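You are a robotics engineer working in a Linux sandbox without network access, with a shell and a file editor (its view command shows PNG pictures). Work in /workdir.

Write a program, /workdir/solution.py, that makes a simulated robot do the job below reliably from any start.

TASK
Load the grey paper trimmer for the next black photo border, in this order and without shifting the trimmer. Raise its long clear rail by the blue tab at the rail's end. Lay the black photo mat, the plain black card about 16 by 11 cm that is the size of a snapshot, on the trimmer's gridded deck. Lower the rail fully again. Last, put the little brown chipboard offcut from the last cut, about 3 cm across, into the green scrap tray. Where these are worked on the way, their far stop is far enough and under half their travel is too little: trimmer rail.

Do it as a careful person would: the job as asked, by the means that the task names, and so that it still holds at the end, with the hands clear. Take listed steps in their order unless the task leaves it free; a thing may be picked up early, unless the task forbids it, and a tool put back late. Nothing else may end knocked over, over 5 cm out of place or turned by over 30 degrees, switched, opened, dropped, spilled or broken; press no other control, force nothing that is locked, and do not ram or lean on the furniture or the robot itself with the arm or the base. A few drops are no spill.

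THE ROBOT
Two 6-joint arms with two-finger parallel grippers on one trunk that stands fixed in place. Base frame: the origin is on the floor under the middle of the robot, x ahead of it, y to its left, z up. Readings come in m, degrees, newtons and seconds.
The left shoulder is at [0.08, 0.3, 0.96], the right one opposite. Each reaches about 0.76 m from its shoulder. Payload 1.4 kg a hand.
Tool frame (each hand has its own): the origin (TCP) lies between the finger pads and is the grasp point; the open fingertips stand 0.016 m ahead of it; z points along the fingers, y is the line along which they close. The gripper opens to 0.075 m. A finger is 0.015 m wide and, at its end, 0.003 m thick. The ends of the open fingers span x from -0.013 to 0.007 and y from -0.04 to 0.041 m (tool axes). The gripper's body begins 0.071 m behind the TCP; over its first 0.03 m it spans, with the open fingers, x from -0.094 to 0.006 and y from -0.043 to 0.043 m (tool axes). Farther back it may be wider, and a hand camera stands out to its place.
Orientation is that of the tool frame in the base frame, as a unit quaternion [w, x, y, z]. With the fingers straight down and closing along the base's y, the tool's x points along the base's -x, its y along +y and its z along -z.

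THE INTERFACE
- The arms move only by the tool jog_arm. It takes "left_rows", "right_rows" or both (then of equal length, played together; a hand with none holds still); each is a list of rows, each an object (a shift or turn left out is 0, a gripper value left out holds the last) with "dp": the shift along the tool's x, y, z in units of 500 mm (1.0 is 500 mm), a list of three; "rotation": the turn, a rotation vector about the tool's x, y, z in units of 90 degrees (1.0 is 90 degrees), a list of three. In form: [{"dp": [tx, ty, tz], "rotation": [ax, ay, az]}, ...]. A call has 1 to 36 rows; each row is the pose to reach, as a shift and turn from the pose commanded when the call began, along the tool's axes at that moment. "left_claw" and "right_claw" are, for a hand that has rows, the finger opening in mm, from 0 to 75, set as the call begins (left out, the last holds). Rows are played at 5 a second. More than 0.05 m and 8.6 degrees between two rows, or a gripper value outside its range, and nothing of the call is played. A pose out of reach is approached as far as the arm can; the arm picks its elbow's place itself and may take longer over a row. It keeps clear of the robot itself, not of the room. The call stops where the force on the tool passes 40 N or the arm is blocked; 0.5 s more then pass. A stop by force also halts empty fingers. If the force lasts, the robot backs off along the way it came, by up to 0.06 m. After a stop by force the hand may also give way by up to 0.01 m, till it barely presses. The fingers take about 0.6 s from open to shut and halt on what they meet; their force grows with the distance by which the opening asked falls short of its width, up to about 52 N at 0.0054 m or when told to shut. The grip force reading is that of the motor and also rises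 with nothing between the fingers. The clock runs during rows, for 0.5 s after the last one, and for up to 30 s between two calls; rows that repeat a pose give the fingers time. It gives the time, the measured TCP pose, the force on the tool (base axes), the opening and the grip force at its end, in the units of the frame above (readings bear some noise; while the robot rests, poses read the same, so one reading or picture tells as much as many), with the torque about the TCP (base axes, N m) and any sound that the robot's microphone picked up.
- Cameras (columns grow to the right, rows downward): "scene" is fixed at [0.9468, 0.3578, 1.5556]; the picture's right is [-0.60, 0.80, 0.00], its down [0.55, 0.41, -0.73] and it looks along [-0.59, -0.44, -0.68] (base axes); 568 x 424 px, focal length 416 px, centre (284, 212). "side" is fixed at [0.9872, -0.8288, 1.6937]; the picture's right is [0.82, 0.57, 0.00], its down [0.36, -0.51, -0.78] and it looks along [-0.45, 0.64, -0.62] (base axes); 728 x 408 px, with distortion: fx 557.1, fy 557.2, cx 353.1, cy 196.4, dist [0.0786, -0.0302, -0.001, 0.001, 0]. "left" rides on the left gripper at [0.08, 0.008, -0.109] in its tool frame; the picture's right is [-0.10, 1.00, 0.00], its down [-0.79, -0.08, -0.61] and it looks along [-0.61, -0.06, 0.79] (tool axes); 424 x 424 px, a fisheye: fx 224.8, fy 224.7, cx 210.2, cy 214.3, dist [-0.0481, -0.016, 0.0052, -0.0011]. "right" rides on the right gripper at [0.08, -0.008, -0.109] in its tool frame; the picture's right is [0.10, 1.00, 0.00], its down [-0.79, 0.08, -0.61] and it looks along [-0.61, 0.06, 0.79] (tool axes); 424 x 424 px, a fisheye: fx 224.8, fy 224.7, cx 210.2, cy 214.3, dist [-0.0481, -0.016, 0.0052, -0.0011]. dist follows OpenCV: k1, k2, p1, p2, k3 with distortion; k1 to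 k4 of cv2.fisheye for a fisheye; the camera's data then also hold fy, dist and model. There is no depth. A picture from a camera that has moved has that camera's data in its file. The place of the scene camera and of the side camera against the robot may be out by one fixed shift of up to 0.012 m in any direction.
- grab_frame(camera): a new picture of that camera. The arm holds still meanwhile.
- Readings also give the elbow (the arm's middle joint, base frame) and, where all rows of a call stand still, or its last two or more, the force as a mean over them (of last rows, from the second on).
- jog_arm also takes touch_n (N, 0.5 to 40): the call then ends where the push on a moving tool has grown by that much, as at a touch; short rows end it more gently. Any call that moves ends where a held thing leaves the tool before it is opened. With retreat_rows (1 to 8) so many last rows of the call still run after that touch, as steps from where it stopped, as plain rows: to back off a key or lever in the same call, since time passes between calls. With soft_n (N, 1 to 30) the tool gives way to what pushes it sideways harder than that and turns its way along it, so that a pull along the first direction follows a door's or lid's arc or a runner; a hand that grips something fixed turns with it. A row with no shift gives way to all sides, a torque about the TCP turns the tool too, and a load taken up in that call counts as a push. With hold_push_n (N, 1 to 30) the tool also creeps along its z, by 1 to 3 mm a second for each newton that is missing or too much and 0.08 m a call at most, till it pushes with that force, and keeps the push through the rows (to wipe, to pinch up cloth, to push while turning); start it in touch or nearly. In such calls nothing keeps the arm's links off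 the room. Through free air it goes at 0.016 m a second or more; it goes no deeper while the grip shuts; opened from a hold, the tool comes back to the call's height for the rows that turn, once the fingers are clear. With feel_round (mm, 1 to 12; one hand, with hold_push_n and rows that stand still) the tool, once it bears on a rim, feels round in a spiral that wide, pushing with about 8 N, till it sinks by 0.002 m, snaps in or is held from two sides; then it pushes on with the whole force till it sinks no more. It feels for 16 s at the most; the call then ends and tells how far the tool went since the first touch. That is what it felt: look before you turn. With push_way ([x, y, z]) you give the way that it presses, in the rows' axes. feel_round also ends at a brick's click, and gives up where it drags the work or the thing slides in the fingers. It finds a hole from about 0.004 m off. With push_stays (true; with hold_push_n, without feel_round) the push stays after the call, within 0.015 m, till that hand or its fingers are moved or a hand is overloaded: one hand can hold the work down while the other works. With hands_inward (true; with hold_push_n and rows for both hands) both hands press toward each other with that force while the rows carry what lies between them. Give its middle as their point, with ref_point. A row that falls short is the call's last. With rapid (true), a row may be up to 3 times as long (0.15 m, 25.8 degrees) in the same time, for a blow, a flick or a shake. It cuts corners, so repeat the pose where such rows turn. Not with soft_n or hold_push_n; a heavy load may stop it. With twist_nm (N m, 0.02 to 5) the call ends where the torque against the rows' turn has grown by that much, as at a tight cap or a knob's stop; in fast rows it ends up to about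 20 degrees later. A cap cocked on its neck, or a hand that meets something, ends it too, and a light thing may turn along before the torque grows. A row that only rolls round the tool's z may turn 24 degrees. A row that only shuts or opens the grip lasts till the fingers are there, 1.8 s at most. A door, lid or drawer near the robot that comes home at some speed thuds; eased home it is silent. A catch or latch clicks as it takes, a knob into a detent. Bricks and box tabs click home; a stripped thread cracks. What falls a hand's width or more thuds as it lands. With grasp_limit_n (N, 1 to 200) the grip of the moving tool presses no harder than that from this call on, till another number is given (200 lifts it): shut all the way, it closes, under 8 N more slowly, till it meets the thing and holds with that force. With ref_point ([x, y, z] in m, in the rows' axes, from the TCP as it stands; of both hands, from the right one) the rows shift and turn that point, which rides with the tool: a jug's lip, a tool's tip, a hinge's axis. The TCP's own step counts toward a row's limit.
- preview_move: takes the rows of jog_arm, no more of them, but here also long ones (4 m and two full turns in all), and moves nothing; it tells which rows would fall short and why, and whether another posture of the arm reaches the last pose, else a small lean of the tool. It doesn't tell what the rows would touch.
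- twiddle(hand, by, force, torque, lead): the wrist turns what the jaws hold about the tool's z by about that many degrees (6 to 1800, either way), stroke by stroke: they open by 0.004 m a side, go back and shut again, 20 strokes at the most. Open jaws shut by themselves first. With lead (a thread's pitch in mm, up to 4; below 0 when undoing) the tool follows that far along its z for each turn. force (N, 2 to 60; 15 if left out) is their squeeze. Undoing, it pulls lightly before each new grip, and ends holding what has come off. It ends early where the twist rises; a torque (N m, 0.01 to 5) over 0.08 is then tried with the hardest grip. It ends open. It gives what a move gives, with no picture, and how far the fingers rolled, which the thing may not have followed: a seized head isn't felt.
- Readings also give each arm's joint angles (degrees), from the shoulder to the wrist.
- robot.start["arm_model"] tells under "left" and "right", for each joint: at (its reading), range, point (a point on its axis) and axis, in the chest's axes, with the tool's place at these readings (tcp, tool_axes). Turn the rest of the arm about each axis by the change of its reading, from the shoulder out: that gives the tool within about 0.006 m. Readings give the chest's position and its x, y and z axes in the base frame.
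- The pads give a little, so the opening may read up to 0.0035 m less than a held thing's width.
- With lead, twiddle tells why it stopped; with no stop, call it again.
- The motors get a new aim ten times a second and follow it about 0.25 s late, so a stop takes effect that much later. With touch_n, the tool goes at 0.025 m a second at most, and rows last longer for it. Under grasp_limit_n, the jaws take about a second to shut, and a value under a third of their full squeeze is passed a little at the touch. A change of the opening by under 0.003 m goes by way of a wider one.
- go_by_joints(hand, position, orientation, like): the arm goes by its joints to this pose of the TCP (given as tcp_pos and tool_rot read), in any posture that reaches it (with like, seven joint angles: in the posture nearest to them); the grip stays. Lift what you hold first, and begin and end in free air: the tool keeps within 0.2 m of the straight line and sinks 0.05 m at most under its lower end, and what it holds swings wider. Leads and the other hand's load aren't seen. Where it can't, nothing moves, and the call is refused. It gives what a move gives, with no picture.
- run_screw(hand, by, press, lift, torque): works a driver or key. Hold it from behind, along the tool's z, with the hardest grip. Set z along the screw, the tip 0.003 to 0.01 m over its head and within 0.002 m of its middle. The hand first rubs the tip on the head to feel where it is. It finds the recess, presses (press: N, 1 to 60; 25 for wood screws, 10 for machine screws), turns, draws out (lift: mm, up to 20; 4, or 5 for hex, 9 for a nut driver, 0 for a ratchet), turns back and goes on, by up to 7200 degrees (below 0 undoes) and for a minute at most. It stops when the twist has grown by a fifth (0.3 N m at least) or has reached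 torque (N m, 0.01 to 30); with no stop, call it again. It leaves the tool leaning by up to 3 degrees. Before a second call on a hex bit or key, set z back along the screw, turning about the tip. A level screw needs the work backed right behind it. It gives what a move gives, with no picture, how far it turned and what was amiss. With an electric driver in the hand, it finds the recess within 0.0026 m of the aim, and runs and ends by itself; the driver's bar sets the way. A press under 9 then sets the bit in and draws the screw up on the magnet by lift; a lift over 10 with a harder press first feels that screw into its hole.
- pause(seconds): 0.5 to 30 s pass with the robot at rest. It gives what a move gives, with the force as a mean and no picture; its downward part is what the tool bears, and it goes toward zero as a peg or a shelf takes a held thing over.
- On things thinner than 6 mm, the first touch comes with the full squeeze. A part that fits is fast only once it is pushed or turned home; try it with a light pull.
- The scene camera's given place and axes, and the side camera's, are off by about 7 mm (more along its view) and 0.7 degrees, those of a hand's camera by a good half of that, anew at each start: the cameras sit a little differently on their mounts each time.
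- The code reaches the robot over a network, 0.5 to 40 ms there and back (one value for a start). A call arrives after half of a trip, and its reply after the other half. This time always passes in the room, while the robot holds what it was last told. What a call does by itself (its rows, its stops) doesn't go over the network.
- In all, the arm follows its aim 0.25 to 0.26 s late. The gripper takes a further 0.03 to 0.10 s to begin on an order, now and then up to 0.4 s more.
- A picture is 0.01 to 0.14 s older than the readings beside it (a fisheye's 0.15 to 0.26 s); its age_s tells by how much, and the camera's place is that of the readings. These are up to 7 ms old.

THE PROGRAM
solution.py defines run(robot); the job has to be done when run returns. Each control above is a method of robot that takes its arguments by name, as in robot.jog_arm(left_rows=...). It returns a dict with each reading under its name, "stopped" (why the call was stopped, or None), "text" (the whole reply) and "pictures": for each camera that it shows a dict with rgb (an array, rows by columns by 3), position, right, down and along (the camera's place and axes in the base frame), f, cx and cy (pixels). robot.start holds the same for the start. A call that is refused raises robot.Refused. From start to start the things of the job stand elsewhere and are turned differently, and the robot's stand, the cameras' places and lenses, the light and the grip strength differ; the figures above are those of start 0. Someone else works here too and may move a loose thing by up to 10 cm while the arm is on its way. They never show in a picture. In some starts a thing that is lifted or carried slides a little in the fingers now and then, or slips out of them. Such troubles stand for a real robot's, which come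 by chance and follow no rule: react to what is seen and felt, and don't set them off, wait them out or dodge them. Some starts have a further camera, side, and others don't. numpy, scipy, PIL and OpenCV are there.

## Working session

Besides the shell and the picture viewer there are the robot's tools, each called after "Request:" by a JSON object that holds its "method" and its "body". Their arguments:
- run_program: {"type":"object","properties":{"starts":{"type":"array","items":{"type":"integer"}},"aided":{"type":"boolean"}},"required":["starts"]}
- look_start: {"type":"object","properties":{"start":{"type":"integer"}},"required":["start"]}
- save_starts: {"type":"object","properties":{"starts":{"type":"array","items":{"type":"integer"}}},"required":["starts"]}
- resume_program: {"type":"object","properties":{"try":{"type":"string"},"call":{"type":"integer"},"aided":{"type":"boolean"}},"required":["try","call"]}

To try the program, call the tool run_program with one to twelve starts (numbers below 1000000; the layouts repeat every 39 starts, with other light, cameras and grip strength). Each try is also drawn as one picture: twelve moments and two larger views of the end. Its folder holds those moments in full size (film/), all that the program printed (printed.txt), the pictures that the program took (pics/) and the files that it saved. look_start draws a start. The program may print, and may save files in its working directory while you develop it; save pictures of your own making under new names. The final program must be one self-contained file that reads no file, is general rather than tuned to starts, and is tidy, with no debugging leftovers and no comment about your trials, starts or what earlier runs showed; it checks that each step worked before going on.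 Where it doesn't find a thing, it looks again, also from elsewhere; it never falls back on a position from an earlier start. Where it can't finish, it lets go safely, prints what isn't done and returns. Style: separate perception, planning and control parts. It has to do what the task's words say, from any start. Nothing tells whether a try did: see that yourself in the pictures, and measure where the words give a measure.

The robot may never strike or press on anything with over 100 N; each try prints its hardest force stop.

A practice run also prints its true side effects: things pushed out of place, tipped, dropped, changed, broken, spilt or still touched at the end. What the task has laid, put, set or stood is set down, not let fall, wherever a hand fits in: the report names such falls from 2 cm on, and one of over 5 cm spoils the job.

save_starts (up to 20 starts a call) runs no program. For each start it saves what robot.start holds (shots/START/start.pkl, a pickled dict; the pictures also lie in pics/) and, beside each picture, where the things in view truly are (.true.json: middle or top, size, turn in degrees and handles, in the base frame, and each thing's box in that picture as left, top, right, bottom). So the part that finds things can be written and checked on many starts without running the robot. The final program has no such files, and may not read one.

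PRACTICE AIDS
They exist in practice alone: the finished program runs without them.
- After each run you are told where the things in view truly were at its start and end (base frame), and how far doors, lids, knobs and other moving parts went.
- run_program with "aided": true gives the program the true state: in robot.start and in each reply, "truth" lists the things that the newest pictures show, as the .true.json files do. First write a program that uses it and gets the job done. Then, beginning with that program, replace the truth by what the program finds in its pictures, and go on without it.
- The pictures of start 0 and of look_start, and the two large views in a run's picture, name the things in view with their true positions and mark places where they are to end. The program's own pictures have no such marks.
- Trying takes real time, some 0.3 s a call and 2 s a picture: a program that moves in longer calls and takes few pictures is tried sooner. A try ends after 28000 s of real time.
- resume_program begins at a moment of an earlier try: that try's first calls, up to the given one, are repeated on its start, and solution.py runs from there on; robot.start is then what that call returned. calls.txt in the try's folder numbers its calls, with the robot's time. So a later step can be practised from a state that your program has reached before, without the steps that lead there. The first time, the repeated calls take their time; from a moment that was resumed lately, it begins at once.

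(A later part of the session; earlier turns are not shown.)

```bash
cd /workdir && cat src/a_geometry.py src/c_planning.py
```

```text
"""Load the paper trimmer: raise its rail, lay the photo mat on the deck, lower the
rail, and put the chipboard offcut into the scrap tray.

The left arm does the work and the right one is parked out of its way.

Geometry    poses, the shapes of the robot and of the things, the arm's kinematics
Perception  finds the things, and fits them and the arm's own errors to the pictures
Planning    chooses postures and paths that are in reach and keep clear
Control     moves the soft arm accurately
Job         the steps of the task, each with its check
"""
import contextlib
import copy
import itertools
from collections import namedtuple

import cv2
import numpy as np
from scipy.optimize import least_squares
from scipy.spatial.transform import Rotation

# ======================================================================================
# Geometry (metres and radians)
# ======================================================================================

DEG = np.pi / 180
UP = np.array([0.0, 0.0, 1.0])
SIDES = ("left", "right")

# The robot. FINGERTIP lies midway between the fingers' ends, in the tool frame.
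FINGERTIP = np.array([0.002, 0.0008, 0.0165])
WIDE_OPEN, LEAST_CLAW_STEP = 0.075, 0.004
PARKED = np.radians([-50, -10, 85, 70, 90, 0])
BEAM_LOW, BEAM_HIGH = np.array([-0.08, -0.435, 0.79]), np.array([0.162, 0.435, 0.865])

# The trimmer's frame: origin on the middle of the deck, y along the rail to its hinge.
DECK_X, DECK_Y, DECK_HEIGHT = (-0.101, 0.101), (-0.1664, 0.1585), 0.0123
BASE_X, BASE_Y = (-0.116, 0.107), (-0.177, 0.186)
LABEL_X, LABEL_Y = (-0.0653, 0.0057), (-0.1625, -0.1522)
INCH_LINES_Y = -0.147 + 0.0254 * np.arange(12)
TAB_X, TAB_Y, TAB_Z = (0.0473, 0.0757), (-0.1946, -0.1712), (0.002, 0.0077)
RAIL_X = (0.025, 0.095)
HINGE = np.array([0.0, 0.179, 0.0056])
RAIL_TRAVEL = 100 * DEG

# The loose things.
MAT_SIZE, MAT_BOW = np.array([0.16, 0.11]), 0.003
TRAY_SIZE, TRAY_HEIGHT, TRAY_FLOOR = np.array([0.13, 0.09]), 0.03, 0.004
OFFCUT_OUTLINE = np.array([[-13.0, -7.1], [9.7, -6.2], [13.0, 7.1], [-9.7, 6.2]]) / 1000
OFFCUT_GRIPS = ((92 * DEG, 0.0135), (-14 * DEG, 0.022))
OFFCUT_SIZE, OFFCUT_THICKNESS = np.array([0.023, 0.0135]), 0.0015


class Setback(Exception):
    """A move or a search did not succeed."""


def unit(vector):
    vector = np.asarray(vector, float)
    return vector / np.linalg.norm(vector, axis=-1, keepdims=True).clip(1e-12)


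def cross(a, b):
    first, second = [1, 2, 0], [2, 0, 1]
    return a[..., first] * b[..., second] - a[..., second] * b[..., first]


def turn(rotation_vector):
    return cv2.Rodrigues(np.asarray(rotation_vector, float))[0]


def turn_vector(matrix):
    return Rotation.from_matrix(matrix).as_rotvec()


def heading(angle):
    return np.array([np.cos(angle), np.sin(angle), 0.0])


def tool_axes(pointing, closing):
    """The tool's orientation with z along `pointing` and y as near `closing` as can be."""
    z = unit(pointing)
    y = unit(closing - z * (closing @ z))
    return np.column_stack([cross(y, z), y, z])


def rectangle(xs, ys, z=0.0):
    return np.array([[xs[0], ys[0], z], [xs[1], ys[0], z], [xs[1], ys[1], z], [xs[0], ys[1], z]])


def centred_rectangle(size, z=0.0):
    return rectangle(*spans(size), z)


def outside(points, xs, ys):
    """How far points lie outside a rectangle, seen from above; below zero inside it."""
    x, y = np.moveaxis(points, -1, 0)[:2]
    return np.max([xs[0] - x, x - xs[1], ys[0] - y, y - ys[1]], axis=0)


def spans(size):
    return np.outer(size, [-0.5, 0.5])


def wrapped(angle, period=2 * np.pi):
    return (angle + period / 2) % period - period / 2


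class Pose:
    """A rigid frame. Called on points of that frame, it gives them in its parent frame."""

    def __init__(self, p, R=np.eye(3)):
        self.p, self.R = np.array(p, float), np.array(R, float)

    def __call__(self, points):
        return np.asarray(points, float) @ self.R.T + self.p

    def __matmul__(self, other):
        return Pose(self(other.p), self.R @ other.R)

    def local(self, points):
        return (np.asarray(points, float) - self.p) @ self.R

    def inverse(self):
        return Pose(-self.p @ self.R, self.R.T)

    def shifted(self, shift):
        return Pose(self.p + shift, self.R)

    def nudged(self, twist):
        return Pose(self.p + twist[:3], turn(twist[3:]) @ self.R)

    def twist_to(self, other):
        return np.r_[other.p - self.p, turn_vector(other.R @ self.R.T)]

    @property
    def yaw(self):
        return np.arctan2(self.R[1, 0], self.R[0, 0])

    @staticmethod
    def flat(x, y, yaw, z=0.0):
        return Pose([x, y, z], turn(yaw * UP))


ORIGIN = Pose(np.zeros(3))


def read_pose(reading, side):
    w, x, y, z = reading[side + "_tool_rot"]
    return Pose(reading[side + "_tcp_pos"], Rotation.from_quat([x, y, z, w]).as_matrix())


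def rail_pose(trimmer, angle):
    """The frame that rides with the rail; with the rail shut it is the trimmer's own."""
    swing = turn([-angle, 0, 0])
    return trimmer @ Pose(HINGE - swing @ HINGE, swing)


class Kinematics:
    """One arm as its readings have it."""

    MOVING = [0, 1, 3, 4, 5, 6]
    CARRIED_MASSES = np.triu(np.ones((6, 5)), -1) * [1.2, 0.9, 0.45, 0.4, 0.5]

    def __init__(self, start, side):
        model, chest = start["arm_model"][side], np.array(start["chest position"])
        self.home = np.radians(model["at"])[self.MOVING]
        self.low, self.high = np.radians(model["range"])[self.MOVING].T
        self.points = np.array(model["point"])[self.MOVING] + chest
        self.axes = unit(np.array(model["axis"])[self.MOVING])
        self.tool = Pose(np.array(model["tcp"]) + chest, read_pose(start, side).R)

    def chain(self, q):
        """The tool's pose, a point on each joint's axis, and the Jacobian at the TCP."""
        link, points, axes = Pose(np.zeros(3)), np.empty((6, 3)), np.empty((6, 3))
        for i, (point, axis) in enumerate(zip(self.points, self.axes)):
            points[i], axes[i] = link(point), link.R @ axis
            R = turn(axis * (q[i] - self.home[i]))
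            link = link @ Pose(point - R @ point, R)
        tool = link @ self.tool
        return tool, points, np.vstack([cross(axes, tool.p - points).T, axes.T])

    def weight_torques(self, tool, points, jacobian):
        centres = np.array([(points[1] + points[2]) / 2, (points[2] + points[3]) / 2,
                            points[4], points[5], tool([-0.043, 0, -0.1])])
        levers = self.CARRIED_MASSES @ centres - self.CARRIED_MASSES.sum(1)[:, None] * points
        return 9.8 * (levers[:, 0] * jacobian[4] - levers[:, 1] * jacobian[3])

    def forward(self, q):
        return self.chain(q)[0]

    def inverse(self, pose, q, low, high):
        """Joints near q for the pose, and by how much they miss it."""
        weights = np.array([1, 1, 1, 0.2, 0.2, 0.2])
        for _ in range(40):
            tool, _, jacobian = self.chain(q)
            miss, J = weights * tool.twist_to(pose), weights[:, None] * jacobian
            J *= np.where(miss @ J > 0, q < high, q > low)
            step = J.T @ np.linalg.solve(J @ J.T + (5e-5 + 0.1 * miss @ miss) * np.eye(6), miss)
            size = np.abs(step).max()
            if size < 1e-3:
                break
            q = np.clip(q + step * min(1, 0.4 / size), low, high)
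        return q, np.linalg.norm(miss)



# ======================================================================================
# Planning
# ======================================================================================

TOLERANCE = 0.0015
HOVER = 0.048 * UP
OVERHANG, CARRY_HEIGHT = 0.037, 0.016
TAB_OPENING, TAB_BITE, RELEASE_OPENING = 0.028, 0.017, 0.036
UPRIGHT = 45 * DEG


class Goal(namedtuple("Goal", "point R opening spot firmness margin",
                      defaults=(FINGERTIP, (20, 20, 20), 0.008))):
    """The tool's `spot` is to be at `point`. Each of its axes is drawn towards that of R
    with its own firmness, and all but the fingers' ends keep `margin` from everything."""

    def shifted(self, shift):
        return self._replace(point=self.point + shift)

    def amended(self, shift):
        """The goal to aim at where the arm is known to miss by the opposite of this shift."""
        return self._replace(point=self.point + shift, margin=self.margin - np.linalg.norm(shift))

    def towards(self, other, share):
        swing = turn(share * turn_vector(other.R @ self.R.T))
        return other._replace(point=self.point + share * (other.point - self.point),
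                              spot=self.spot + share * (other.spot - self.spot), R=swing @ self.R)


class Posture(namedtuple("Posture", "q cost miss")):
    """Joints for a goal, how far they turn the tool from it, and how far they miss it."""

    @property
    def feasible(self):
        return self.miss < TOLERANCE


def shares(steps):
    """The ends of equal parts of a way, of which there are a few more than `steps`."""
    return np.linspace(0, 1, int(steps) + 2)[1:]


def box(pose, xs, ys, zs):
    return pose @ Pose(np.mean([xs, ys, zs], axis=1)), np.ptp([xs, ys, zs], axis=1) / 2


def box_distances(points, centres, axes, halves):
    beyond = np.abs((points - centres) @ axes) - halves
    return np.linalg.norm(beyond.clip(0), axis=-1) + beyond.max(-1).clip(None, 0)


Hull = namedtuple("Hull", "tool centres centres_as_read radii")


def arm_hull(world, side, q, opening):
    """Spheres round the arm from the fingers' ends, which come first, to the elbow."""
    tool, tool_as_read, joints = world.corrected(side, q)
    half = opening / 2
    paired = [[0.002, half + 0.002, 0.014, 0.003], [-0.006, half + 0.005, -0.02, 0.012],
              [-0.024, half + 0.006, -0.021, 0.008], [-0.043, half + 0.009, -0.04, 0.011],
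              [-0.063, half + 0.012, -0.054, 0.014], [-0.081, half + 0.013, -0.061, 0.017],
              *([x, half + 0.027, -0.06, 0.005] for x in (0.002, -0.02, -0.042)),
              *([x, 0.032, -0.082, 0.013] for x in (-0.005, -0.044, -0.083))]
    middle = [[0.088, world.mounts[side].p[1], -0.12, 0.019], [0.04, 0, -0.12, 0.012],
              [-0.07, 0, -0.095, 0.025], [-0.043, 0, -0.12, 0.037], [-0.043, 0, -0.165, 0.037]]
    hand = np.array([[x, sign * y, z, r] for x, y, z, r in paired for sign in (1, -1)] + middle)
    wrist_motor = 1.8 * joints[4] - 0.8 * tool_as_read(hand[-1, :3])
    links = np.vstack([wrist_motor, np.linspace(joints[3], joints[2], 5)])
    return Hull(tool, *(np.vstack([pose(hand[:, :3]), links]) for pose in (tool, tool_as_read)),
                np.r_[hand[:, 3], 0.038, 0.048, np.full(4, 0.043)])


class Planner:
    """Postures and paths for one arm, among the things as they are known now."""

    # How far the joints keep from their limits, and the elbow from being straight.
    LOW_MARGIN, HIGH_MARGIN = np.radians([[4, 4, 24, 3, 10, 3], [4, 4, 6, 3, 10, 3]])
    BENT_ELBOW = 45 * DEG
    STRICTNESS = 2000
    # Among the gaps from obstacles to spheres: those from the things to the fingers' ends.
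    WORKING_GAPS = np.s_[3:, :4]

    def __init__(self, world, side, other):
        self.world, self.side, self.kinematics = world, side, world.kinematics[side]
        self.low = self.kinematics.low + self.LOW_MARGIN
        self.high = self.kinematics.high - self.HIGH_MARGIN
        self.other_arm = arm_hull(world, other.side, other.q, other.opening)
        poses, halves = zip(*self.obstacles())
        self.boxes = (np.array([[pose.p] for pose in poses]), np.array([pose.R for pose in poses]),
                      np.array(halves)[:, None])

    def obstacles(self):
        world = self.world
        yield box(ORIGIN, *zip(BEAM_LOW + 0.004, BEAM_HIGH - 0.004))
        for kinematics in world.kinematics.values():
            yield box(Pose(kinematics.points[0]), (-0.05, 0.05), (-0.05, 0.05), (-0.06, 0.08))
        if "edge" in world.slots:
            yield box(world.pose("edge"), (-2, 2), (0, 2), (-0.2, 0))
        else:
            yield box(Pose(world.table_z * UP), (-2, 2), (-2, 2), (-0.2, 0))
        if "trimmer" in world.slots:
            trimmer = world.pose("trimmer")
            yield box(trimmer, BASE_X, BASE_Y, (-DECK_HEIGHT, 0))
            yield box(trimmer, BASE_X, (0.13, BASE_Y[1]), (0, 0.015))
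            if world.rail_angle is not None:
                yield box(rail_pose(trimmer, world.rail_angle), RAIL_X, (TAB_Y[0], HINGE[1]), TAB_Z)
            if world.rail_angle:
                # A wrist that got beside the raised rail could hook it on its way out.
                yield box(trimmer, BASE_X, (0.165, 0.22), (0, 0.25))
        if world.tray:
            for side, wall in itertools.product((-1, 1), (0, 1)):
                extent = spans(TRAY_SIZE)
                extent[wall] = side * (TRAY_SIZE[wall] / 2 - np.array([0, 0.003]))
                yield box(world.tray, *extent, (0, TRAY_HEIGHT))

    def tool(self, q):
        return self.world.corrected(self.side, q)[0]

    def gaps(self, q, opening, in_air=False):
        """The tool's pose and the free distance round each sphere of the arm. Unless the
        hand is to be in the air, the fingers' ends only have to avoid the robot itself."""
        hull, other = arm_hull(self.world, self.side, q, opening), self.other_arm
        to_boxes = box_distances(hull.centres, *self.boxes)
        if not in_air:
            to_boxes[self.WORKING_GAPS] = np.inf
        to_arm = (np.linalg.norm(hull.centres - other.centres[:, None], axis=-1)
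                  - other.radii[:, None] - 0.03)
        # The robot itself stops where its readings put the arm against its body.
        to_body = box_distances(hull.centres_as_read, *(part[0] for part in self.boxes)) - 0.002
        return hull.tool, np.min([to_boxes.min(0), to_arm.min(0), to_body], axis=0) - hull.radii

    def azimuth(self, point):
        x, y, _ = point - self.kinematics.points[0]
        return np.arctan2(y, x)

    def leaning(self, point, lean, roll=0.0):
        """The tool pointing down at a point, leaning away from the shoulder and rolled."""
        bearing = self.azimuth(point)
        pointing = np.sin(lean) * heading(bearing) - np.cos(lean) * UP
        return tool_axes(pointing, heading(bearing + np.pi / 2)) @ turn(roll * UP)

    def solve(self, goal, seed, tether=0.2):
        """The posture that meets the goal best while it is drawn towards `seed`."""
        def faults(q):
            tool, gaps = self.gaps(q, goal.opening)
            musts = np.r_[tool(goal.spot) - goal.point, (goal.margin - gaps).clip(0)]
            wishes = ((tool.R - goal.R) * goal.firmness).ravel()
            comforts = np.r_[tether * (q - seed), 5 * max(self.BENT_ELBOW - q[2], 0)]
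            return self.STRICTNESS * musts, wishes, comforts

        q = least_squares(lambda q: np.concatenate(faults(q)),
                          np.clip(seed, self.low + 1e-4, self.high - 1e-4),
                          bounds=(self.low, self.high), xtol=1e-4, ftol=1e-4, max_nfev=60).x
        musts, wishes, _ = faults(q)
        return Posture(q, wishes @ wishes, np.abs(musts).max() / self.STRICTNESS)
< truncated lines 363-405 >
...start + end) / 2 + spread * rng.normal(size=6), self.low, self.high)
            if clear(start, via) and clear(end, via):
                return [via, end]
        return None


def look_goal(planner, point, distance, lean, roll):
    """The hand camera looking past the fingers at a point."""
    spot = planner.world.mounts[planner.side](distance * unit([0, -0.25, 1]))
    return Goal(point, planner.leaning(point, lean, roll), WIDE_OPEN, spot, (5, 5, 5), 0.04)


def rail_goal(trimmer, angle, finger, bite):
    """The tab between the fingers, which come from the deck's side, and against the lower
    finger (-1) or the upper (1). There is so much play that they cannot drag the trimmer."""
    rail = rail_pose(trimmer, angle)
    dip = np.interp(angle, [3 * DEG, 40 * DEG], [27 * DEG, 8 * DEG])
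    inward = np.interp(angle, [4 * DEG, 12 * DEG], [0.007, 0.01])
    point = rail([TAB_X[0], TAB_Y[0] + inward, np.interp(finger, [-1, 1], TAB_Z)])
    return Goal(point, rail.R @ tool_axes([np.cos(dip), 0.12, -np.sin(dip)], UP), TAB_OPENING,
                FINGERTIP + [0, finger * TAB_OPENING / 2, -bite], (2, 5, 2), 0.006)


def swing_goals(trimmer, start, end, first_bite=TAB_BITE):
    """Goals for turning the rail between two angles: the way in, the swing, the way out."""
    def at(angle):
        # Near upright the rail has to be pulled down; lower, it sinks by its own weight.
        finger = -1 if end > start else np.interp(angle, [45 * DEG, 85 * DEG], [-1, 1])
        # The fingers draw back as they go, so that their friction offsets their sideways push.
        bite = np.interp(abs(angle - start), [0, RAIL_TRAVEL], [first_bite, 0.01])
        return rail_goal(trimmer, angle, finger, bite)

    def way_out(angle):
        loose = at(angle - 1.2 * DEG)
        if angle > UPRIGHT:
            return [loose, loose.shifted(-0.075 * trimmer.R[:, 0])]
        rail = rail_pose(trimmer, angle)
        beside = loose.shifted(-0.03 * rail.R[:, 1])
        return [loose, beside, beside.shifted(0.06 * rail.R[:, 2])]

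    angles = start + (end - start) * shares(abs(end - start) / (3 * DEG))
    return way_out(start)[::-1], [at(angle) for angle in angles], way_out(end)


def plan_swing(planner, start, end):
    """The goals of a swing. Where the raised tab is at the very end of the arm's reach, the
    rail stops a little short on its way up, and is taken by less of the tab on its way down."""
    trimmer = planner.world.pose("trimmer")
    for ease in np.linspace(0, 1, 6):
        if end > start:
            way_in, swing, way_out = swing_goals(trimmer, start, end - 5 * DEG * ease)
        else:
            way_in, swing, way_out = swing_goals(trimmer, start, end, TAB_BITE * (1 - 0.7 * ease))
        if planner.posture(swing[-1] if end > start else way_in[-1]).cost < 10:
            break
    return way_in, swing, way_out


def sideways(bearing, dip, flip):
    """The tool pointing along a bearing and a little down, one finger over the other."""
    return tool_axes(np.cos(dip) * heading(bearing) - np.sin(dip) * UP, flip * UP)


Slide = namedtuple("Slide", "cost q goals target")


def plan_slide(planner, route, on_deck):
    """How the shut fingers can slide the mat's middle through the points of a route, or None."""
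    mat, trimmer, edge = (planner.world.pose(name) for name in ("mat", "trimmer", "edge"))
    spots = itertools.product((0, 0.03, -0.03, 0.06, -0.06), (0, 0.038, -0.038), [0])
    best = None
    for spot, roll in itertools.product(sorted(spots, key=np.linalg.norm), (0, 1, -1)):
        if best and np.linalg.norm(spot) > best.cost:
            break
        points = np.array(route) + mat.R @ spot
        local = trimmer.local(points) * [1, 1, 0]
        if on_deck:
            points, room = trimmer(local), -outside(local, DECK_X, DECK_Y) - 0.003
        else:
            points[:, 2], room = edge.p[2], outside(local, BASE_X, BASE_Y) - 0.03
        if room.min() < 0 or edge.local(points)[:, 1].min() < 0.012:
            continue
        first = Goal(points[0], planner.leaning(points[0], 0, roll), 0, FINGERTIP, (1, 1, 3), 0.015)
        posture = planner.posture(first)
        R = planner.tool(posture.q).R
        goals = [first._replace(point=point, R=R, firmness=(6, 6, 6)) for point in points]
        if path := planner.along([goals[0].shifted(HOVER), *goals], posture.q, 0.05):
            cost = np.linalg.norm(spot) + 0.004 * (posture.cost + path[-1].cost)
            if not best or cost < best.cost:
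                best = Slide(cost, path[0].q, goals, Pose(route[-1], mat.R))
    return best


def plan_slide_on_deck(planner):
    """A slide that brings all of the mat onto the deck if some of it lies there. Or None."""
    mat, trimmer = planner.world.pose("mat"), planner.world.pose("trimmer")
    middle = trimmer([0, trimmer.local(mat.p)[1].clip(-0.04, 0.02), 0])
    return plan_slide(planner, [mat.p, middle], on_deck=True)


def route_is_clear(world, route):
    """Whether the sliding mat keeps away from the other things, once it is under way."""
    others = [world.pose("trimmer")(outline(rectangle(BASE_X, BASE_Y), [DARKER] * 4).points)]
    if world.tray:
        others.append(world.tray(outline(centred_rectangle(TRAY_SIZE), [DARKER] * 4).points))
    if world.offcut:
        others.append(world.offcut(np.c_[OFFCUT_OUTLINE, np.zeros(4)]))
    middles = np.vstack([np.linspace(start, end, 15) for start, end in zip(route, route[1:])])
    seen_from_mat = (np.vstack(others) - middles[:, None]) @ world.pose("mat").R
    gaps = outside(seen_from_mat, *spans(MAT_SIZE)).min(1)
    return gaps.min() > min(gaps[0] - 0.002, 0.006)


def plan_slide_to_edge(planner):
    """A slide past the other things to where the mat overhangs the table and can be pinched."""
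    mat, trimmer, edge = (planner.world.pose(name) for name in ("mat", "trimmer", "edge"))
    (x, y, _), trimmer_x = edge.local(mat.p), edge.local(trimmer.p)[0]
    away = np.sign(x - trimmer_x)
    wide_x = x + away * 0.04
    end_y = overhang(edge, Pose(edge([x, 0, 0]), mat.R), x) - OVERHANG
    for end_x in trimmer_x + away * np.array([0.21, 0.23, 0.25, 0.28]):
        detours = ([], [(x, end_y)], [(end_x, y)], [(wide_x, y), (wide_x, end_y)])
        routes = [edge([(*point, 0) for point in [(x, y), *vias, (end_x, end_y)]])
                  for vias in detours]
        routes = [route for route in routes if route_is_clear(planner.world, route)]
        if routes and plan_pinch(planner, Pose(routes[0][-1], mat.R)):
            for route in routes:
                if slide := plan_slide(planner, route, on_deck=False):
                    return slide
    return None


def overhang(edge, mat, along):
    """How far the mat stands out over the table's edge at a place along that edge."""
    depths = np.arange(0, 0.12, 0.0005)
    points = mat.local(edge([[along, -depth, 0] for depth in depths]))
    return depths[outside(points, *spans(MAT_SIZE)) < 0].max(initial=0)


def wedge_goals(R, pivot, width, bite):
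    """The stages in which the fingers shut on the mat's overhang. It stays wedged between the
    lower finger and the upper one's tip, and tilts up about its far side. Beyond a moderate
    tilt it would slide off, so it is bent for the rest of the fingers' incline."""
    flip, incline = np.sign(R[2, 1]), np.arccos(abs(R[2, 1]))
    inward, goals = unit(flip * R[:, 1] * [1, 1, 0]), []
    widest, bend = bite * np.sin(incline), max(incline - 22 * DEG, 12 * DEG)
    for gap in np.linspace(widest, 0, np.clip(int(widest / LEAST_CLAW_STEP), 1, 3) + 1):
        slope = incline - np.arcsin(gap / bite)
        tilt = max(slope - bend, slope / 6) + DEG
        goals.append(Goal(pivot + (width - bite) * (np.sin(tilt) * UP - np.cos(tilt) * inward), R,
                          gap + 0.001, FINGERTIP + [0, flip * gap / 2, 0], (30, 30, 30), 0.01))
    return goals[:-1] + [goals[-1]._replace(opening=0)]


Pinch = namedtuple("Pinch", "q way_in stages held")


def plan_pinch(planner, mat):
    """How to take the overhanging mat, with the fingers as level as the room allows. Or None."""
    def awkwardness(choice):
        incline, slant, offset, flip = choice
        may_slide_off = incline > 45 * DEG
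        return incline + 0.5 * abs(slant) + 200 * offset ** 2 - 0.5 * flip + 1.5 * may_slide_off

    choices = itertools.product(np.radians([12, 24, 34, 43, 52]), np.radians([0, 10, -20, 20]),
                                (0, 0.017, 0.033, 0.047, -0.033), (1, -1))
    pinches = (try_pinch(planner, mat, *choice) for choice in sorted(choices, key=awkwardness))
    return next(filter(None, pinches), None)


def try_pinch(planner, mat, incline, slant, offset, flip):
    """The pinch at `offset` along the table's edge from the mat's middle, if it can be done."""
    edge = planner.world.pose("edge")
    place = edge.local(mat.p)[0] + offset
    far = edge.local(mat(centred_rectangle(MAT_SIZE)))[:, 1].max()
    free = overhang(edge, mat, place)
    bite = min(0.03, (free - 0.007) / np.cos(incline) ** 2, free + 0.003)
    if bite < 0.019 / np.sqrt(np.cos(incline)):
        return None
    flat = sideways(edge.yaw + np.pi / 2 + slant, 0, flip)
    R = turn(-incline * edge.R[:, 0]) @ flat
    stages = wedge_goals(R, edge([place, far, 0]), far + free, bite)
    around = stages[0]._replace(opening=stages[0].opening + 0.03)
    before = around.shifted(-(bite * np.cos(incline) + 0.012) * R[:, 2])
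    above = before.shifted(HOVER)._replace(firmness=(8, 4, 4))
    postures = [planner.posture(before)]
    for goal in (before, around, stages[0], stages[-1]):
        postures.append(planner.solve(goal, postures[-1].q))
        if not postures[-1].feasible or postures[-1].cost > 9:
            return None
    rising = planner.along([before, above], postures[0].q)
    rim = FINGERTIP - [0, 0, bite * (1 + np.cos(incline)) / 2]
    held = Pose(edge([place, -free, 0]) - flat @ rim, flat).inverse() @ mat
    if rising and plan_carry(planner, postures[-1].q, held):
        return Pinch(rising[-1].q, [above, before, around], stages, held)
    return None


def release_goals(tip, bearing, flip):
    """Goals that let the mat's near side down at a point of the deck. The opened fingers
    tip up until it slides off the lower one, on which it would otherwise stay."""
    lower_tip = FINGERTIP - [0, flip * RELEASE_OPENING / 2, 0]
    opened, tipped = (Goal(tip + 0.007 * UP, sideways(bearing, dip * DEG, flip), RELEASE_OPENING,
                           lower_tip, firmness, 0.003)
                      for dip, firmness in ((30, (18, 6, 6)), (72, (4, 12, 2))))
    back = tipped.shifted(0.004 * UP - 0.015 * heading(bearing))
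    return [opened, tipped, back, back.shifted(HOVER)._replace(firmness=(2, 5, 2))]


def far_side(held):
    """The middle of the held mat's far side, in the tool frame."""
    return np.r_[held.p[:2], held(centred_rectangle(MAT_SIZE))[:, 2].max()]


Carry = namedtuple("Carry", "path over release target")


def plan_carry(planner, q, held):
    """How to carry the mat, whose pose in the tool frame is `held`, low over the table
    and to let it down square on the deck. Or None."""
    tool, trimmer = planner.tool(q), planner.world.pose("trimmer")
    flip = np.sign(tool.R[2, 1])
    bearing = tool.yaw - flip * np.pi / 2
    skew = (Pose(np.zeros(3), sideways(0, 0, flip)) @ held).yaw
    foot = far_side(held)

    def carried(point, bearing):
        return Goal(np.r_[point[:2], trimmer.p[2] + CARRY_HEIGHT],
                    sideways(bearing, 13 * DEG, flip), 0, foot, (15, 3, 3), 0.01)

    def effort(choice):
        swing, nearer, leeway = choice
        return abs(swing) + 20 * nearer + 2 * leeway

    raised = carried(tool(foot), bearing)
    now = raised._replace(point=tool(foot), R=tool.R)
    swings = wrapped(trimmer.yaw - skew - bearing, np.pi / 2) + np.arange(-2, 3) * np.pi / 2
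    for swing, nearer, leeway in sorted(itertools.product(swings, (0, 0.07), (1, 3)), key=effort):
        end, flat = bearing + swing, sideways(bearing + swing, 0, flip)
        target = Pose(trimmer([0, -nearer, 0]), turn((end + skew) * UP))
        # The mat goes a little farther as it slides off the finger.
        laid = Pose(target.p - flat @ held.p - 0.014 * heading(end), flat)
        release = release_goals(laid(FINGERTIP) - 0.009 * heading(end), end, flip)
        if any(planner.posture(goal).cost > 8 * leeway for goal in release[:2]):
            continue
        over = carried(laid(foot), end)
        midway = carried((raised.point + over.point) / 2, bearing + swing / 2)
        path = planner.along([now, raised, midway, over], q)
        lowering = path and planner.along([over, release[0]], path[-1].q)
        if (lowering and lowering[-1].cost < 4 * leeway
                and max(posture.cost for posture in path) < 20 + 5 * leeway
                and planner.along(release, lowering[-1].q, 0.04)):
            dip = np.arcsin(-planner.tool(lowering[-1].q).R[2, 2])
            touching = release[0].shifted(0.08 * max(dip - 30 * DEG, 0) * UP)
            return Carry([posture.q for posture in path], over, [touching, *release], target)
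    return None


Pick = namedtuple("Pick", "cost q goal")


def plan_pick(planner):
    """The best way to set both fingertips on the table, one on each side of the offcut."""
    offcut, picks = planner.world.offcut, []
    choices = itertools.product(OFFCUT_GRIPS, (0, np.pi), 0.25 * np.arange(-3, 4))
    for (normal, width), flip, slant in choices:
        R = tool_axes(-UP, heading(offcut.yaw + normal + flip + slant))
        goal = Goal(offcut.p, R, width + 0.013 + 0.012 * abs(slant), FINGERTIP, (0, 120, 2), 0.01)
        posture = planner.posture(goal)
        above = planner.solve(goal.shifted(HOVER), posture.q)
        if posture.feasible and above.feasible and posture.cost < 6:
            nearly_down = planner.solve(goal.shifted(0.012 * UP), posture.q)
            room = planner.gaps(nearly_down.q, goal.opening, in_air=True)[1].min()
            cost = posture.cost + 80 * width + 4 * abs(slant) + 600 * max(0.008 - room, 0)
            picks.append(Pick(cost, above.q, goal))
    return min(picks, key=lambda pick: pick.cost, default=None)


def plan_drop(planner, q):
    """Goals that take the held offcut over the tray's wall and down to its floor. Or None."""
    tray, tool = planner.world.tray, planner.tool(q)
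    here = Goal(tool(FINGERTIP), tool.R, 0.025, FINGERTIP, (1, 3, 3), 0.008)
    nearer = -heading(planner.azimuth(tray.p)) @ tray.R * np.r_[TRAY_SIZE / 2 - 0.03, 0]
    for shift in (0, 0.5, 1, -0.5, -1):
        floor = tray(shift * nearer + (TRAY_FLOOR + 0.006) * UP)
        swing = turn((planner.azimuth(floor) - planner.azimuth(here.point)) * UP)
        down = here._replace(point=floor, R=swing @ tool.R)
        goals = [here, down.shifted(HOVER - (floor - tray.p) * UP), down]
        if planner.along(goals, q, 0.04):
            return goals
    return None
```

```bash
cd /workdir && cat src/d_control.py src/e_job.py
```

```text
# ======================================================================================
# Control
# ======================================================================================

class Arm:
    """Drives one arm along paths in joint space, making up for the joints' friction."""

    STIFFNESS = np.array([80, 80, 80, 10, 10, 10])
    FRICTION = np.array([0.28, 0.35, 0.25, 0.03, 0.045, 0.05])
    SIGNS_OF_SHORTFALL = ("commanded pose is now", "out of reach")

    def __init__(self, robot, side, kinematics):
        self.robot, self.side, self.kinematics = robot, side, kinematics
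        self.note(robot.start)
        self.aim = self.command = self.q
        self.commanded_pose, self.commanded_opening = read_pose(robot.start, side), WIDE_OPEN
        self.in_step = True  # whether the robot's own command is known exactly

    def note(self, reading):
        q = np.radians(reading[self.side + "_joint angles"])[Kinematics.MOVING]
        tool, _, jacobian = self.kinematics.chain(q)
        J, miss = jacobian[:3], reading[self.side + "_tcp_pos"] - tool.p
        self.q = q + J.T @ np.linalg.solve(J @ J.T + 0.02 * np.eye(3), miss)
        self.opening = reading[self.side + "_grip_width"]
        self.squeeze = reading[self.side + "_grip_force"]

    @property
    def state(self):
        return ArmState(self.side, self.q, np.tanh((self.q - self.command) / 0.002), self.opening)

    def friction_lag(self, q):
        """How far each joint trails its command while it moves."""
        load = np.abs(self.kinematics.weight_torques(*self.kinematics.chain(q)))
        return (self.FRICTION + 0.065 * load) / self.STIFFNESS

    def swing_to(self, q):
        """Let the robot find its own way to a posture in free air."""
        pose = self.kinematics.forward(q)
        x, y, z, w = Rotation.from_matrix(pose.R).as_quat().tolist()
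        reply = self.robot.go_by_joints(hand=self.side, position=pose.p.tolist(),
                                        orientation=[w, x, y, z],
                                        like=np.degrees(np.insert(q, 2, 0)).tolist())
        self.aim, self.in_step = q, True
        return self.conclude(reply, q)

    def conclude(self, reply, command):
        """Take in the reply to a move. Tells whether the move ran to its end."""
        self.note(reply)
        if reply["stopped"] or any(sign in reply["text"] for sign in self.SIGNS_OF_SHORTFALL):
            self.aim = self.command = self.q
            self.commanded_pose, self.in_step = read_pose(reply, self.side), False
            return False
        self.command, self.commanded_pose = command, self.kinematics.forward(command)
        return True

    def play(self, commands, **options):
        for first in range(0, len(commands), 36):
            batch, origin = commands[first:first + 36], self.commanded_pose.inverse()
            steps = [origin @ self.kinematics.forward(q) for q in batch]
            rows = [{"dp": (step.p / 0.5).tolist(),
                     "rotation": (turn_vector(step.R) / (np.pi / 2)).tolist()} for step in steps]
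            reply = self.robot.jog_arm(**{self.side + "_rows": rows}, **options)
            if not self.conclude(reply, batch[-1]):
                return False
        return True

    @property
    def holding(self):
        return self.commanded_opening == 0 and self.opening > 0.00015 and self.squeeze > 2

    def claw(self, opening, force=200):
        """The options of a move that also sets the fingers."""
        self.commanded_opening = opening
        return {self.side + "_claw": float(1000 * min(opening, WIDE_OPEN)), "grasp_limit_n": force}

    def grip(self, opening, force=200):
        if opening != self.commanded_opening:
            self.play([self.command] * 6, **self.claw(opening, force))

    def rest(self):
        self.note(self.robot.pause(seconds=1.0))

    def timed(self, waypoints, speed):
        """The path from the present aim as one posture a row, easing in and out."""
        knots = np.array([self.aim, *waypoints])
        fine = np.vstack([np.linspace(a, b, 8) for a, b in zip(knots, knots[1:])])
        poses = [self.kinematics.forward(q) for q in fine]
        twists = np.array([a.twist_to(b) for a, b in zip(poses, poses[1:])])
        turns = np.abs(np.diff(fine, axis=0))
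        # The straighter the elbow, the more the hand sways when it turns.
        sway = 0.2 * turns[:, 2] / np.sin(fine[1:, 2].clip(20 * DEG, 90 * DEG)) ** 2
        rows = np.max([np.maximum(np.linalg.norm(twists[:, :3], axis=1), sway) / (0.2 * speed),
                       np.linalg.norm(twists[:, 3:], axis=1) / min(1.2 * speed, 5 * DEG),
                       turns.max(1) / (6 * DEG)], axis=0)
        clock = np.r_[0, np.cumsum(rows + 1e-9)]
        pace = np.r_[0.5, np.ones(int(clock[-1])), 0.5, 0.2]
        times = np.cumsum(pace) / pace.sum() * clock[-1]
        return np.column_stack([np.interp(times, clock, column) for column in fine.T])

    def follow(self, waypoints, speed=0.13, press=0.0, **options):
        """Go through the postures, the fingertips pressing down with `press` newtons."""
        lead, commands = self.command - self.aim, []
        for q in self.timed(waypoints, speed):
            lag = self.friction_lag(q)
            lead = (lead.clip(-lag, lag) + 12 * (q - self.aim)).clip(-lag, lag)
            commands.append(q + lead - press * self.kinematics.chain(q)[2][2] / self.STIFFNESS)
            self.aim = q
        return self.play(commands + commands[-1:], **options)


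# ======================================================================================
# Job
# ======================================================================================

def required(result, complaint):
    if not result:
        raise Setback(complaint)
    return result


class Worker:
    """The robot at the table: its arms, its cameras and what it knows."""

    def __init__(self, robot):
        self.robot, self.world = robot, World(robot.start)
        self.arms = {side: Arm(robot, side, self.world.kinematics[side]) for side in SIDES}
        self.arm, self.idle_arm = self.arms["left"], self.arms["right"]
        self.fixed_cameras = [name for name in robot.start["pictures"] if name not in SIDES]
        self.troubles = (Setback, robot.Refused)
        self.foot = FINGERTIP  # the lowest point of what is held, in the tool frame

    def planner(self):
        return Planner(self.world, self.arm.side, self.idle_arm.state)

    def follow(self, path, speed, **options):
        required(self.arm.follow(path, speed, **options), "a move was cut short")

    def travel(self, q):
        """Go to a posture through free air."""
        path = self.planner().transit(self.arm.aim, q, self.arm.opening)
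        self.follow(required(path, "the arm finds no free way"), 0.2)
        if not self.arm.in_step:
            with contextlib.suppress(self.robot.Refused):
                self.arm.swing_to(q)

    def trace(self, goals, speed=0.06, **options):
        """Move along straight lines through the goals."""
        postures = self.planner().along(goals, self.arm.aim, tolerance=3 * TOLERANCE)
        required(postures, "a move is out of reach")
        self.follow([posture.q for posture in postures], speed, **options)

    def approach(self, start, goal):
        """Move to a goal accurately: stop on the way, and make up for the miss found there.
        Gives the goal as it was amended."""
        halt = start.towards(goal, 0.6)
        self.trace([start, halt], 0.03)
        meant = self.planner().tool(self.arm.aim)
        miss = self.world.tool(self.arm.state)(goal.spot) - meant(goal.spot)
        goal = goal.amended(-0.8 * miss.clip(-0.005, 0.005))
        self.trace([halt, goal], 0.02)
        return goal

    def back_off(self):
        """Set down whatever is held, let go, and draw the hand back into free air."""
        def here(spot):
            tool = self.world.tool(self.arm.state)
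            return Goal(tool(spot), tool.R, self.arm.opening, spot, (3, 3, 3), 0.003)

        def go(goal):
            self.arm.follow([self.planner().solve(goal, self.arm.aim, tether=1).q], 0.04)

        with contextlib.suppress(*self.troubles):
            self.arm.rest()
            if self.arm.holding:
                goal = here(self.foot)
                drop = goal.point[2] - self.world.ground(goal.point)[2] - TRAY_FLOOR
                go(goal.shifted(-max(drop, 0) * UP))
            if self.arm.opening > self.arm.commanded_opening:
                self.arm.grip(self.arm.opening + 0.014)
            goal = here(FINGERTIP)
            go(goal.shifted(-0.04 * goal.R[:, 2]))
            go(here(FINGERTIP).shifted(0.03 * UP))

    def picture(self, camera):
        arm = self.arms.get(camera)
        view = View(camera, self.robot.grab_frame(camera=camera)["pictures"][camera],
                    arm and arm.state)
        self.world.place_camera(view)
        if arm:
            view.hide_own_gripper(self.world.mount(camera))
        for other in self.arms.values():
            if other is not arm:
                hull = arm_hull(self.world, other.side, other.q, other.opening)
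                round_fingers = hull.tool([-0.01, 0, -0.03]), 0.055
                view.spheres += [*zip(hull.centres, hull.radii), round_fingers]
        return view

    def overview(self):
        return [self.picture(camera) for camera in self.fixed_cameras]

    def glance(self):
        """A picture from the hand as it stands, which also refines the estimate."""
        view = self.picture(self.arm.side)
        view.confirmed = self.world.absorb(view, ["trimmer", "mat", "edge", "fingers"])
        return view

    def look_at(self, point, distance=0.25, lean=15 * DEG, roll=0.0):
        """Bring the hand camera to a point. Gives its view in a list, empty if out of reach."""
        planner = self.planner()
        posture = planner.posture(look_goal(planner, point, distance, lean, roll))
        if not posture.feasible or not planner.transit(self.arm.aim, posture.q, self.arm.opening):
            return []
        self.travel(posture.q)
        if not self.arm.holding:
            self.arm.grip(WIDE_OPEN)
        return [self.glance()]

    def viewpoints(self, near):
        """Places to look at, all over the table within reach, beginning near a point. Farther
        out they lie higher, since nothing is known of what stands there."""
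        steps = 0.13 * np.array(list(itertools.product(range(-5, 6), range(-5, 6), [0])))
        points = near + np.array(sorted(steps, key=np.linalg.norm)) @ self.world.pose("trimmer").R.T
        points[:, 2] = self.world.table_z + 0.07 * (np.linalg.norm(points - near, axis=1) > 0.2)
        reach = np.linalg.norm((points - self.arm.kinematics.points[0])[:, :2], axis=1)
        useful = (reach > 0.2) & (reach < 0.72)
        if "edge" in self.world.slots:
            useful &= self.world.pose("edge").local(points)[:, 1] > 0
        return [near, *points[1:][useful[1:]][:14]]


def survey(worker):
    """Find the things, and learn the arm's errors from pictures in varied postures."""
    world = worker.world = World(worker.robot.start)
    first_views = worker.overview()
    for arm in worker.arms.values():
        arm.swing_to(PARKED)
    far_views = worker.overview()
    views = locate_trimmer(worker, first_views + far_views)
    for spot, lean, roll in (([-0.05, -0.1], 30, -60), ([-0.1, 0.05], 5, 60),
                             ([-0.1, 0.1], 40, 0), ([-0.1, 0], 0, 0)):
        views += worker.look_at(world.pose("trimmer")([*spot, 0]), 0.28, lean * DEG, roll * DEG)
    find_mat(world, views + far_views)
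    find_tray(world, views + far_views)
    views += locate_mat(worker)
    required(find_table_edge(world, views + far_views), "the table's edge was not found")
    for view in far_views:
        world.absorb(view, ["trimmer"])
    find_offcut(world, views[-1:], world.pose("mat").p, 0.2)


def locate_trimmer(worker, views):
    """Measure the trimmer from close by, searching for it if need be. Gives the view of it."""
    world, shoulder = worker.world, worker.arm.kinematics.points[0]
    for bearing in np.radians([-30, 0, -60, 30, -30]):
        x, y, _ = guess_trimmer(world, views)
        close = worker.look_at(np.array([x, y, world.table_z + DECK_HEIGHT]), 0.28, 25 * DEG)
        if close and find_trimmer(world, views + close):
            return close
        point = np.r_[shoulder[:2], world.table_z] + 0.5 * heading(bearing)
        views = worker.overview() + worker.look_at(point, 0.3)
    raise Setback("the trimmer was not found")


def locate_mat(worker):
    """Measure the mat from close by, searching for it if need be. Gives the view of it."""
    world = worker.world
    for point in worker.viewpoints(world.pose("mat" if "mat" in world.slots else "trimmer").p):
        for roll in (0, 0, 1, -1):
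            views = worker.look_at(point, 0.25, 5 * DEG, roll)
            if find_mat(world, views) and np.linalg.norm(world.pose("mat").p - point) < 0.05:
                return views
            if not find_mat(world, views + worker.overview()):
                break
            point = world.pose("mat").p
    raise Setback("the mat was not found")


def locate_tray(worker):
    """Measure the tray from close by, searching for it if need be. Gives the views of it."""
    world = worker.world
    for point in worker.viewpoints((world.tray or world.pose("trimmer")).p):
        views = worker.look_at(point, 0.25, 5 * DEG) + worker.overview()
        if find_tray(world, views):
            if np.linalg.norm(world.tray.p - point) > 0.05:
                views += worker.look_at(world.tray.p, 0.25, 5 * DEG)
                find_tray(world, views)
            return views
    raise Setback("the tray was not found")


def inspect_for_offcut(worker, point):
    """Whether the offcut lies near a point. While that is in doubt, look from more sides."""
    world, views = worker.world, []
    for roll in (-0.6, 0.6, 1.5, -1.5):
        views += worker.look_at(point, 0.21, 10 * DEG, roll)
        if len(views) > 1 and find_offcut(world, views, point):
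            return True
        clear = [view for view in views if in_clear_sight(world, view, point)]
        if clear and offcut_candidates(world, clear, point, 0.025)[0][0] < MAYBE_OFFCUT:
            break
    return False


def locate_offcut(worker):
    """Search the table for the offcut, and check each likely place from close by."""
    world, rejected = worker.world, []
    for point in worker.viewpoints((world.offcut or world.tray).p):
        views = worker.look_at(point, 0.23)
        for likeness, pose in offcut_candidates(world, views, point, 0.22, count=2):
            is_new = all(np.linalg.norm(pose.p - spot) > 0.015 for spot in rejected)
            if likeness > (MAYBE_OFFCUT if is_new else SURELY_OFFCUT):
                if inspect_for_offcut(worker, pose.p):
                    return
                rejected.append(pose.p)
    raise Setback("the offcut was not found")


def look_at_tab(worker, angle):
    """Measure the rail from near where its tab would be at this angle. Tells if it was seen."""
    world, trimmer = worker.world, worker.world.pose("trimmer")
    near_tab = swing_goals(trimmer, angle, RAIL_TRAVEL - angle)[0][0]
    worker.travel(worker.planner().posture(near_tab.shifted(-0.02 * trimmer.R[:, 0])).q)
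    found = measure_rail(world, [worker.glance(), *worker.overview()])
    if found is not None:
        world.rail_angle = min(found, RAIL_TRAVEL) if found > 1.5 * DEG else 0.0
    return found is not None


def locate_rail(worker):
    """Measure the trimmer's place and the rail's angle, looking first where the tab should be."""
    world = worker.world
    world.loosen("trimmer", [0.002, 0.002, 0.01, 0, 0.002])
    views = worker.look_at(world.pose("trimmer")([0, -0.05, 0]), 0.27, 25 * DEG)
    if not any("trimmer" in view.confirmed for view in views):
        views += worker.overview()
        unmoved = any(world.absorb(view, ["trimmer"]) for view in views)
        if not unmoved and not find_trimmer(world, views):
            locate_trimmer(worker, views)
    for angle in (world.rail_angle, 0, RAIL_TRAVEL, 0.75 * RAIL_TRAVEL):
        if look_at_tab(worker, angle):
            if abs(world.rail_angle - angle) > 10 * DEG:
                look_at_tab(worker, world.rail_angle)
            return world.rail_angle
    raise Setback("the rail's tab was not found")


def turn_rail(worker, end):
    world, arm, start = worker.world, worker.arm, worker.world.rail_angle
    way_in = swing_goals(world.pose("trimmer"), start, end)[0]
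    worker.travel(worker.planner().posture(way_in[0]).q)
    arm.grip(WIDE_OPEN if start > UPRIGHT else TAB_OPENING)
    worker.trace(way_in[:-1])
    if start < UPRIGHT and "trimmer" not in worker.glance().confirmed:
        unmoved = any(world.absorb(view, ["trimmer"]) for view in worker.overview())
        required(unmoved, "the trimmer has been moved")
    world.rail_angle = None
    try:
        way_in, swing, way_out = plan_swing(worker.planner(), start, end)
        at_tab = worker.approach(*way_in[-2:])
        arm.grip(TAB_OPENING)
        worker.trace([at_tab, *swing], 0.05)
        if end > UPRIGHT:
            arm.grip(2 * TAB_OPENING)
        worker.trace([swing[-1], *way_out], 0.05)
    finally:
        world.rail_angle = end


def check_mat_unmoved(worker):
    view = worker.glance()
    if "mat" not in view.confirmed and mat_has_gone(worker.world, [view, *worker.overview()]):
        raise Setback("the mat has been moved")


def slide_mat(worker, slide, press):
    goals = slide.goals
    worker.travel(slide.q)
    check_mat_unmoved(worker)
    worker.arm.grip(0, 10)
    worker.trace([goals[0].shifted(HOVER), goals[0]], 0.04)
    worker.trace(goals[:1], press=press)
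    check_mat_unmoved(worker)
    worker.world.expect_mat(slide.target)
    worker.trace(goals, 0.04, press=press)
    worker.trace([goals[-1], goals[-1].shifted(HOVER)], 0.15)


def pinch_mat(worker, pinch):
    arm, (above, before, around) = worker.arm, pinch.way_in
    arm.grip(around.opening)
    worker.travel(pinch.q)
    worker.glance()
    worker.trace([above, before], 0.05)
    worker.glance()
    worker.world.loosen("mat", [0.005, 0.005, 0.05])
    amendment = worker.approach(before, around).point - around.point
    arm.grip(pinch.stages[0].opening, 30)
    for stage in pinch.stages[1:]:
        # A move ends early when the wedged mat loses touch with a finger, which does no harm.
        with contextlib.suppress(Setback):
            worker.trace([stage.amended(amendment)], **arm.claw(stage.opening, 30))
    arm.rest()
    required(arm.holding, "the fingers missed the mat")
    required(arm.opening < 0.004, "the fingers caught more than the mat")


def carry_mat(worker, held):
    arm = worker.arm
    worker.foot = far_side(held)
    carry = required(plan_carry(worker.planner(), arm.aim, held), "the deck is out of reach")
    worker.follow(carry.path, 0.06)
    required(arm.holding, "the mat slipped out of the fingers")
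    worker.world.expect_mat(carry.target)
    touching = worker.approach(carry.over, carry.release[0])
    arm.grip(RELEASE_OPENING)
    worker.trace([touching, *carry.release[1:]], 0.05)


def mat_lies_on_deck(worker):
    locate_mat(worker)
    mat = worker.world.pose("trimmer").inverse() @ worker.world.pose("mat")
    return outside(mat(centred_rectangle(MAT_SIZE)), DECK_X, (DECK_Y[0], 0.125)).max() < 0.002


def advance_mat(worker):
    """Do the next thing that brings the mat nearer to its place on the deck."""
    planner = worker.planner()
    if slide := plan_slide_on_deck(planner):
        slide_mat(worker, slide, 1.5)
    elif pinch := plan_pinch(planner, worker.world.pose("mat")):
        pinch_mat(worker, pinch)
        carry_mat(worker, pinch.held)
    else:
        slide = required(plan_slide_to_edge(planner), "the mat cannot be slid to the table's edge")
        slide_mat(worker, slide, 2.5)


def offcut_lies_in_tray(worker):
    return find_offcut_in_tray(worker.world, locate_tray(worker))


def hover_over_offcut(worker):
    """Bring the hand over the offcut until the picture agrees with the plan. Gives the plan."""
    world = worker.world
    for _ in range(3):
        was = world.offcut
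        pick = required(plan_pick(worker.planner()), "the offcut is out of reach")
        worker.travel(pick.q)
        view = worker.glance()
        if (in_clear_sight(world, view, was.p)
                and not find_offcut(world, [view], was.p, least=MAYBE_OFFCUT)):
            break
        if (np.linalg.norm(world.offcut.p - was.p) < 0.005
                and abs(wrapped(world.offcut.yaw - was.yaw, np.pi)) < 12 * DEG):
            return pick
    raise Setback("the offcut has been moved")


def pick_offcut(worker):
    world, arm = worker.world, worker.arm
    locate_offcut(worker)
    pick = hover_over_offcut(worker)
    arm.grip(pick.goal.opening)
    goal = pick.goal._replace(point=world.offcut.p)
    goal = worker.approach(goal.shifted(HOVER), goal)
    worker.trace([goal], press=2.5)
    worker.foot = FINGERTIP
    arm.grip(0, 5)
    required(arm.holding, "the fingers missed the offcut")
    worker.trace([goal, pick.goal.shifted(HOVER)], 0.05)
    required(arm.holding, "the offcut slipped out of the fingers")


def bin_offcut(worker):
    world, arm = worker.world, worker.arm
    pick_offcut(worker)
    for _ in range(3):
        was = world.tray
        drop = plan_drop(worker.planner(), arm.aim)
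        here, above, down = required(drop, "the tray is out of reach")
        worker.trace([here, above])
        if not find_tray(world, [worker.glance(), *worker.overview()]):
            locate_tray(worker)
        elif np.linalg.norm(world.tray.p - was.p) < 0.012:
            worker.trace([above, down], 0.03)
            required(arm.holding, "the offcut slipped out of the fingers")
            arm.grip(arm.opening + 0.01)
            worker.trace([down, above], 0.05)
            return
    raise Setback("the tray has been moved")


Step = namedtuple("Step", "name is_done act tries")

STEPS = (
    Step("find the things", lambda worker: "edge" in worker.world.slots, survey, 3),
    Step("raise the rail", lambda worker: locate_rail(worker) > RAIL_TRAVEL - 10 * DEG,
         lambda worker: turn_rail(worker, RAIL_TRAVEL), 4),
    Step("lay the mat on the deck", mat_lies_on_deck, advance_mat, 12),
    Step("lower the rail", lambda worker: locate_rail(worker) == 0,
         lambda worker: turn_rail(worker, 0.0), 4),
    Step("put the offcut into the tray", offcut_lies_in_tray, bin_offcut, 8),
)


def accomplish(worker, step):
    """Look and act in turn until the pictures show that the step is done."""
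    trouble = Setback("it did not succeed")
    for tries_left in range(step.tries, -1, -1):
        try:
            if step.is_done(worker):
                return
            if tries_left:
                step.act(worker)
        except worker.troubles as error:
            trouble = error
            worker.back_off()
    raise trouble


def run(robot):
    worker = Worker(robot)
    for number, step in enumerate(STEPS):
        try:
            accomplish(worker, step)
        except worker.troubles as error:
            print(f"Could not {step.name}: {error}.")
            print("Not done:", "; ".join(undone.name for undone in STEPS[number:]))
            break
    with contextlib.suppress(*worker.troubles):
        worker.travel(PARKED)
```

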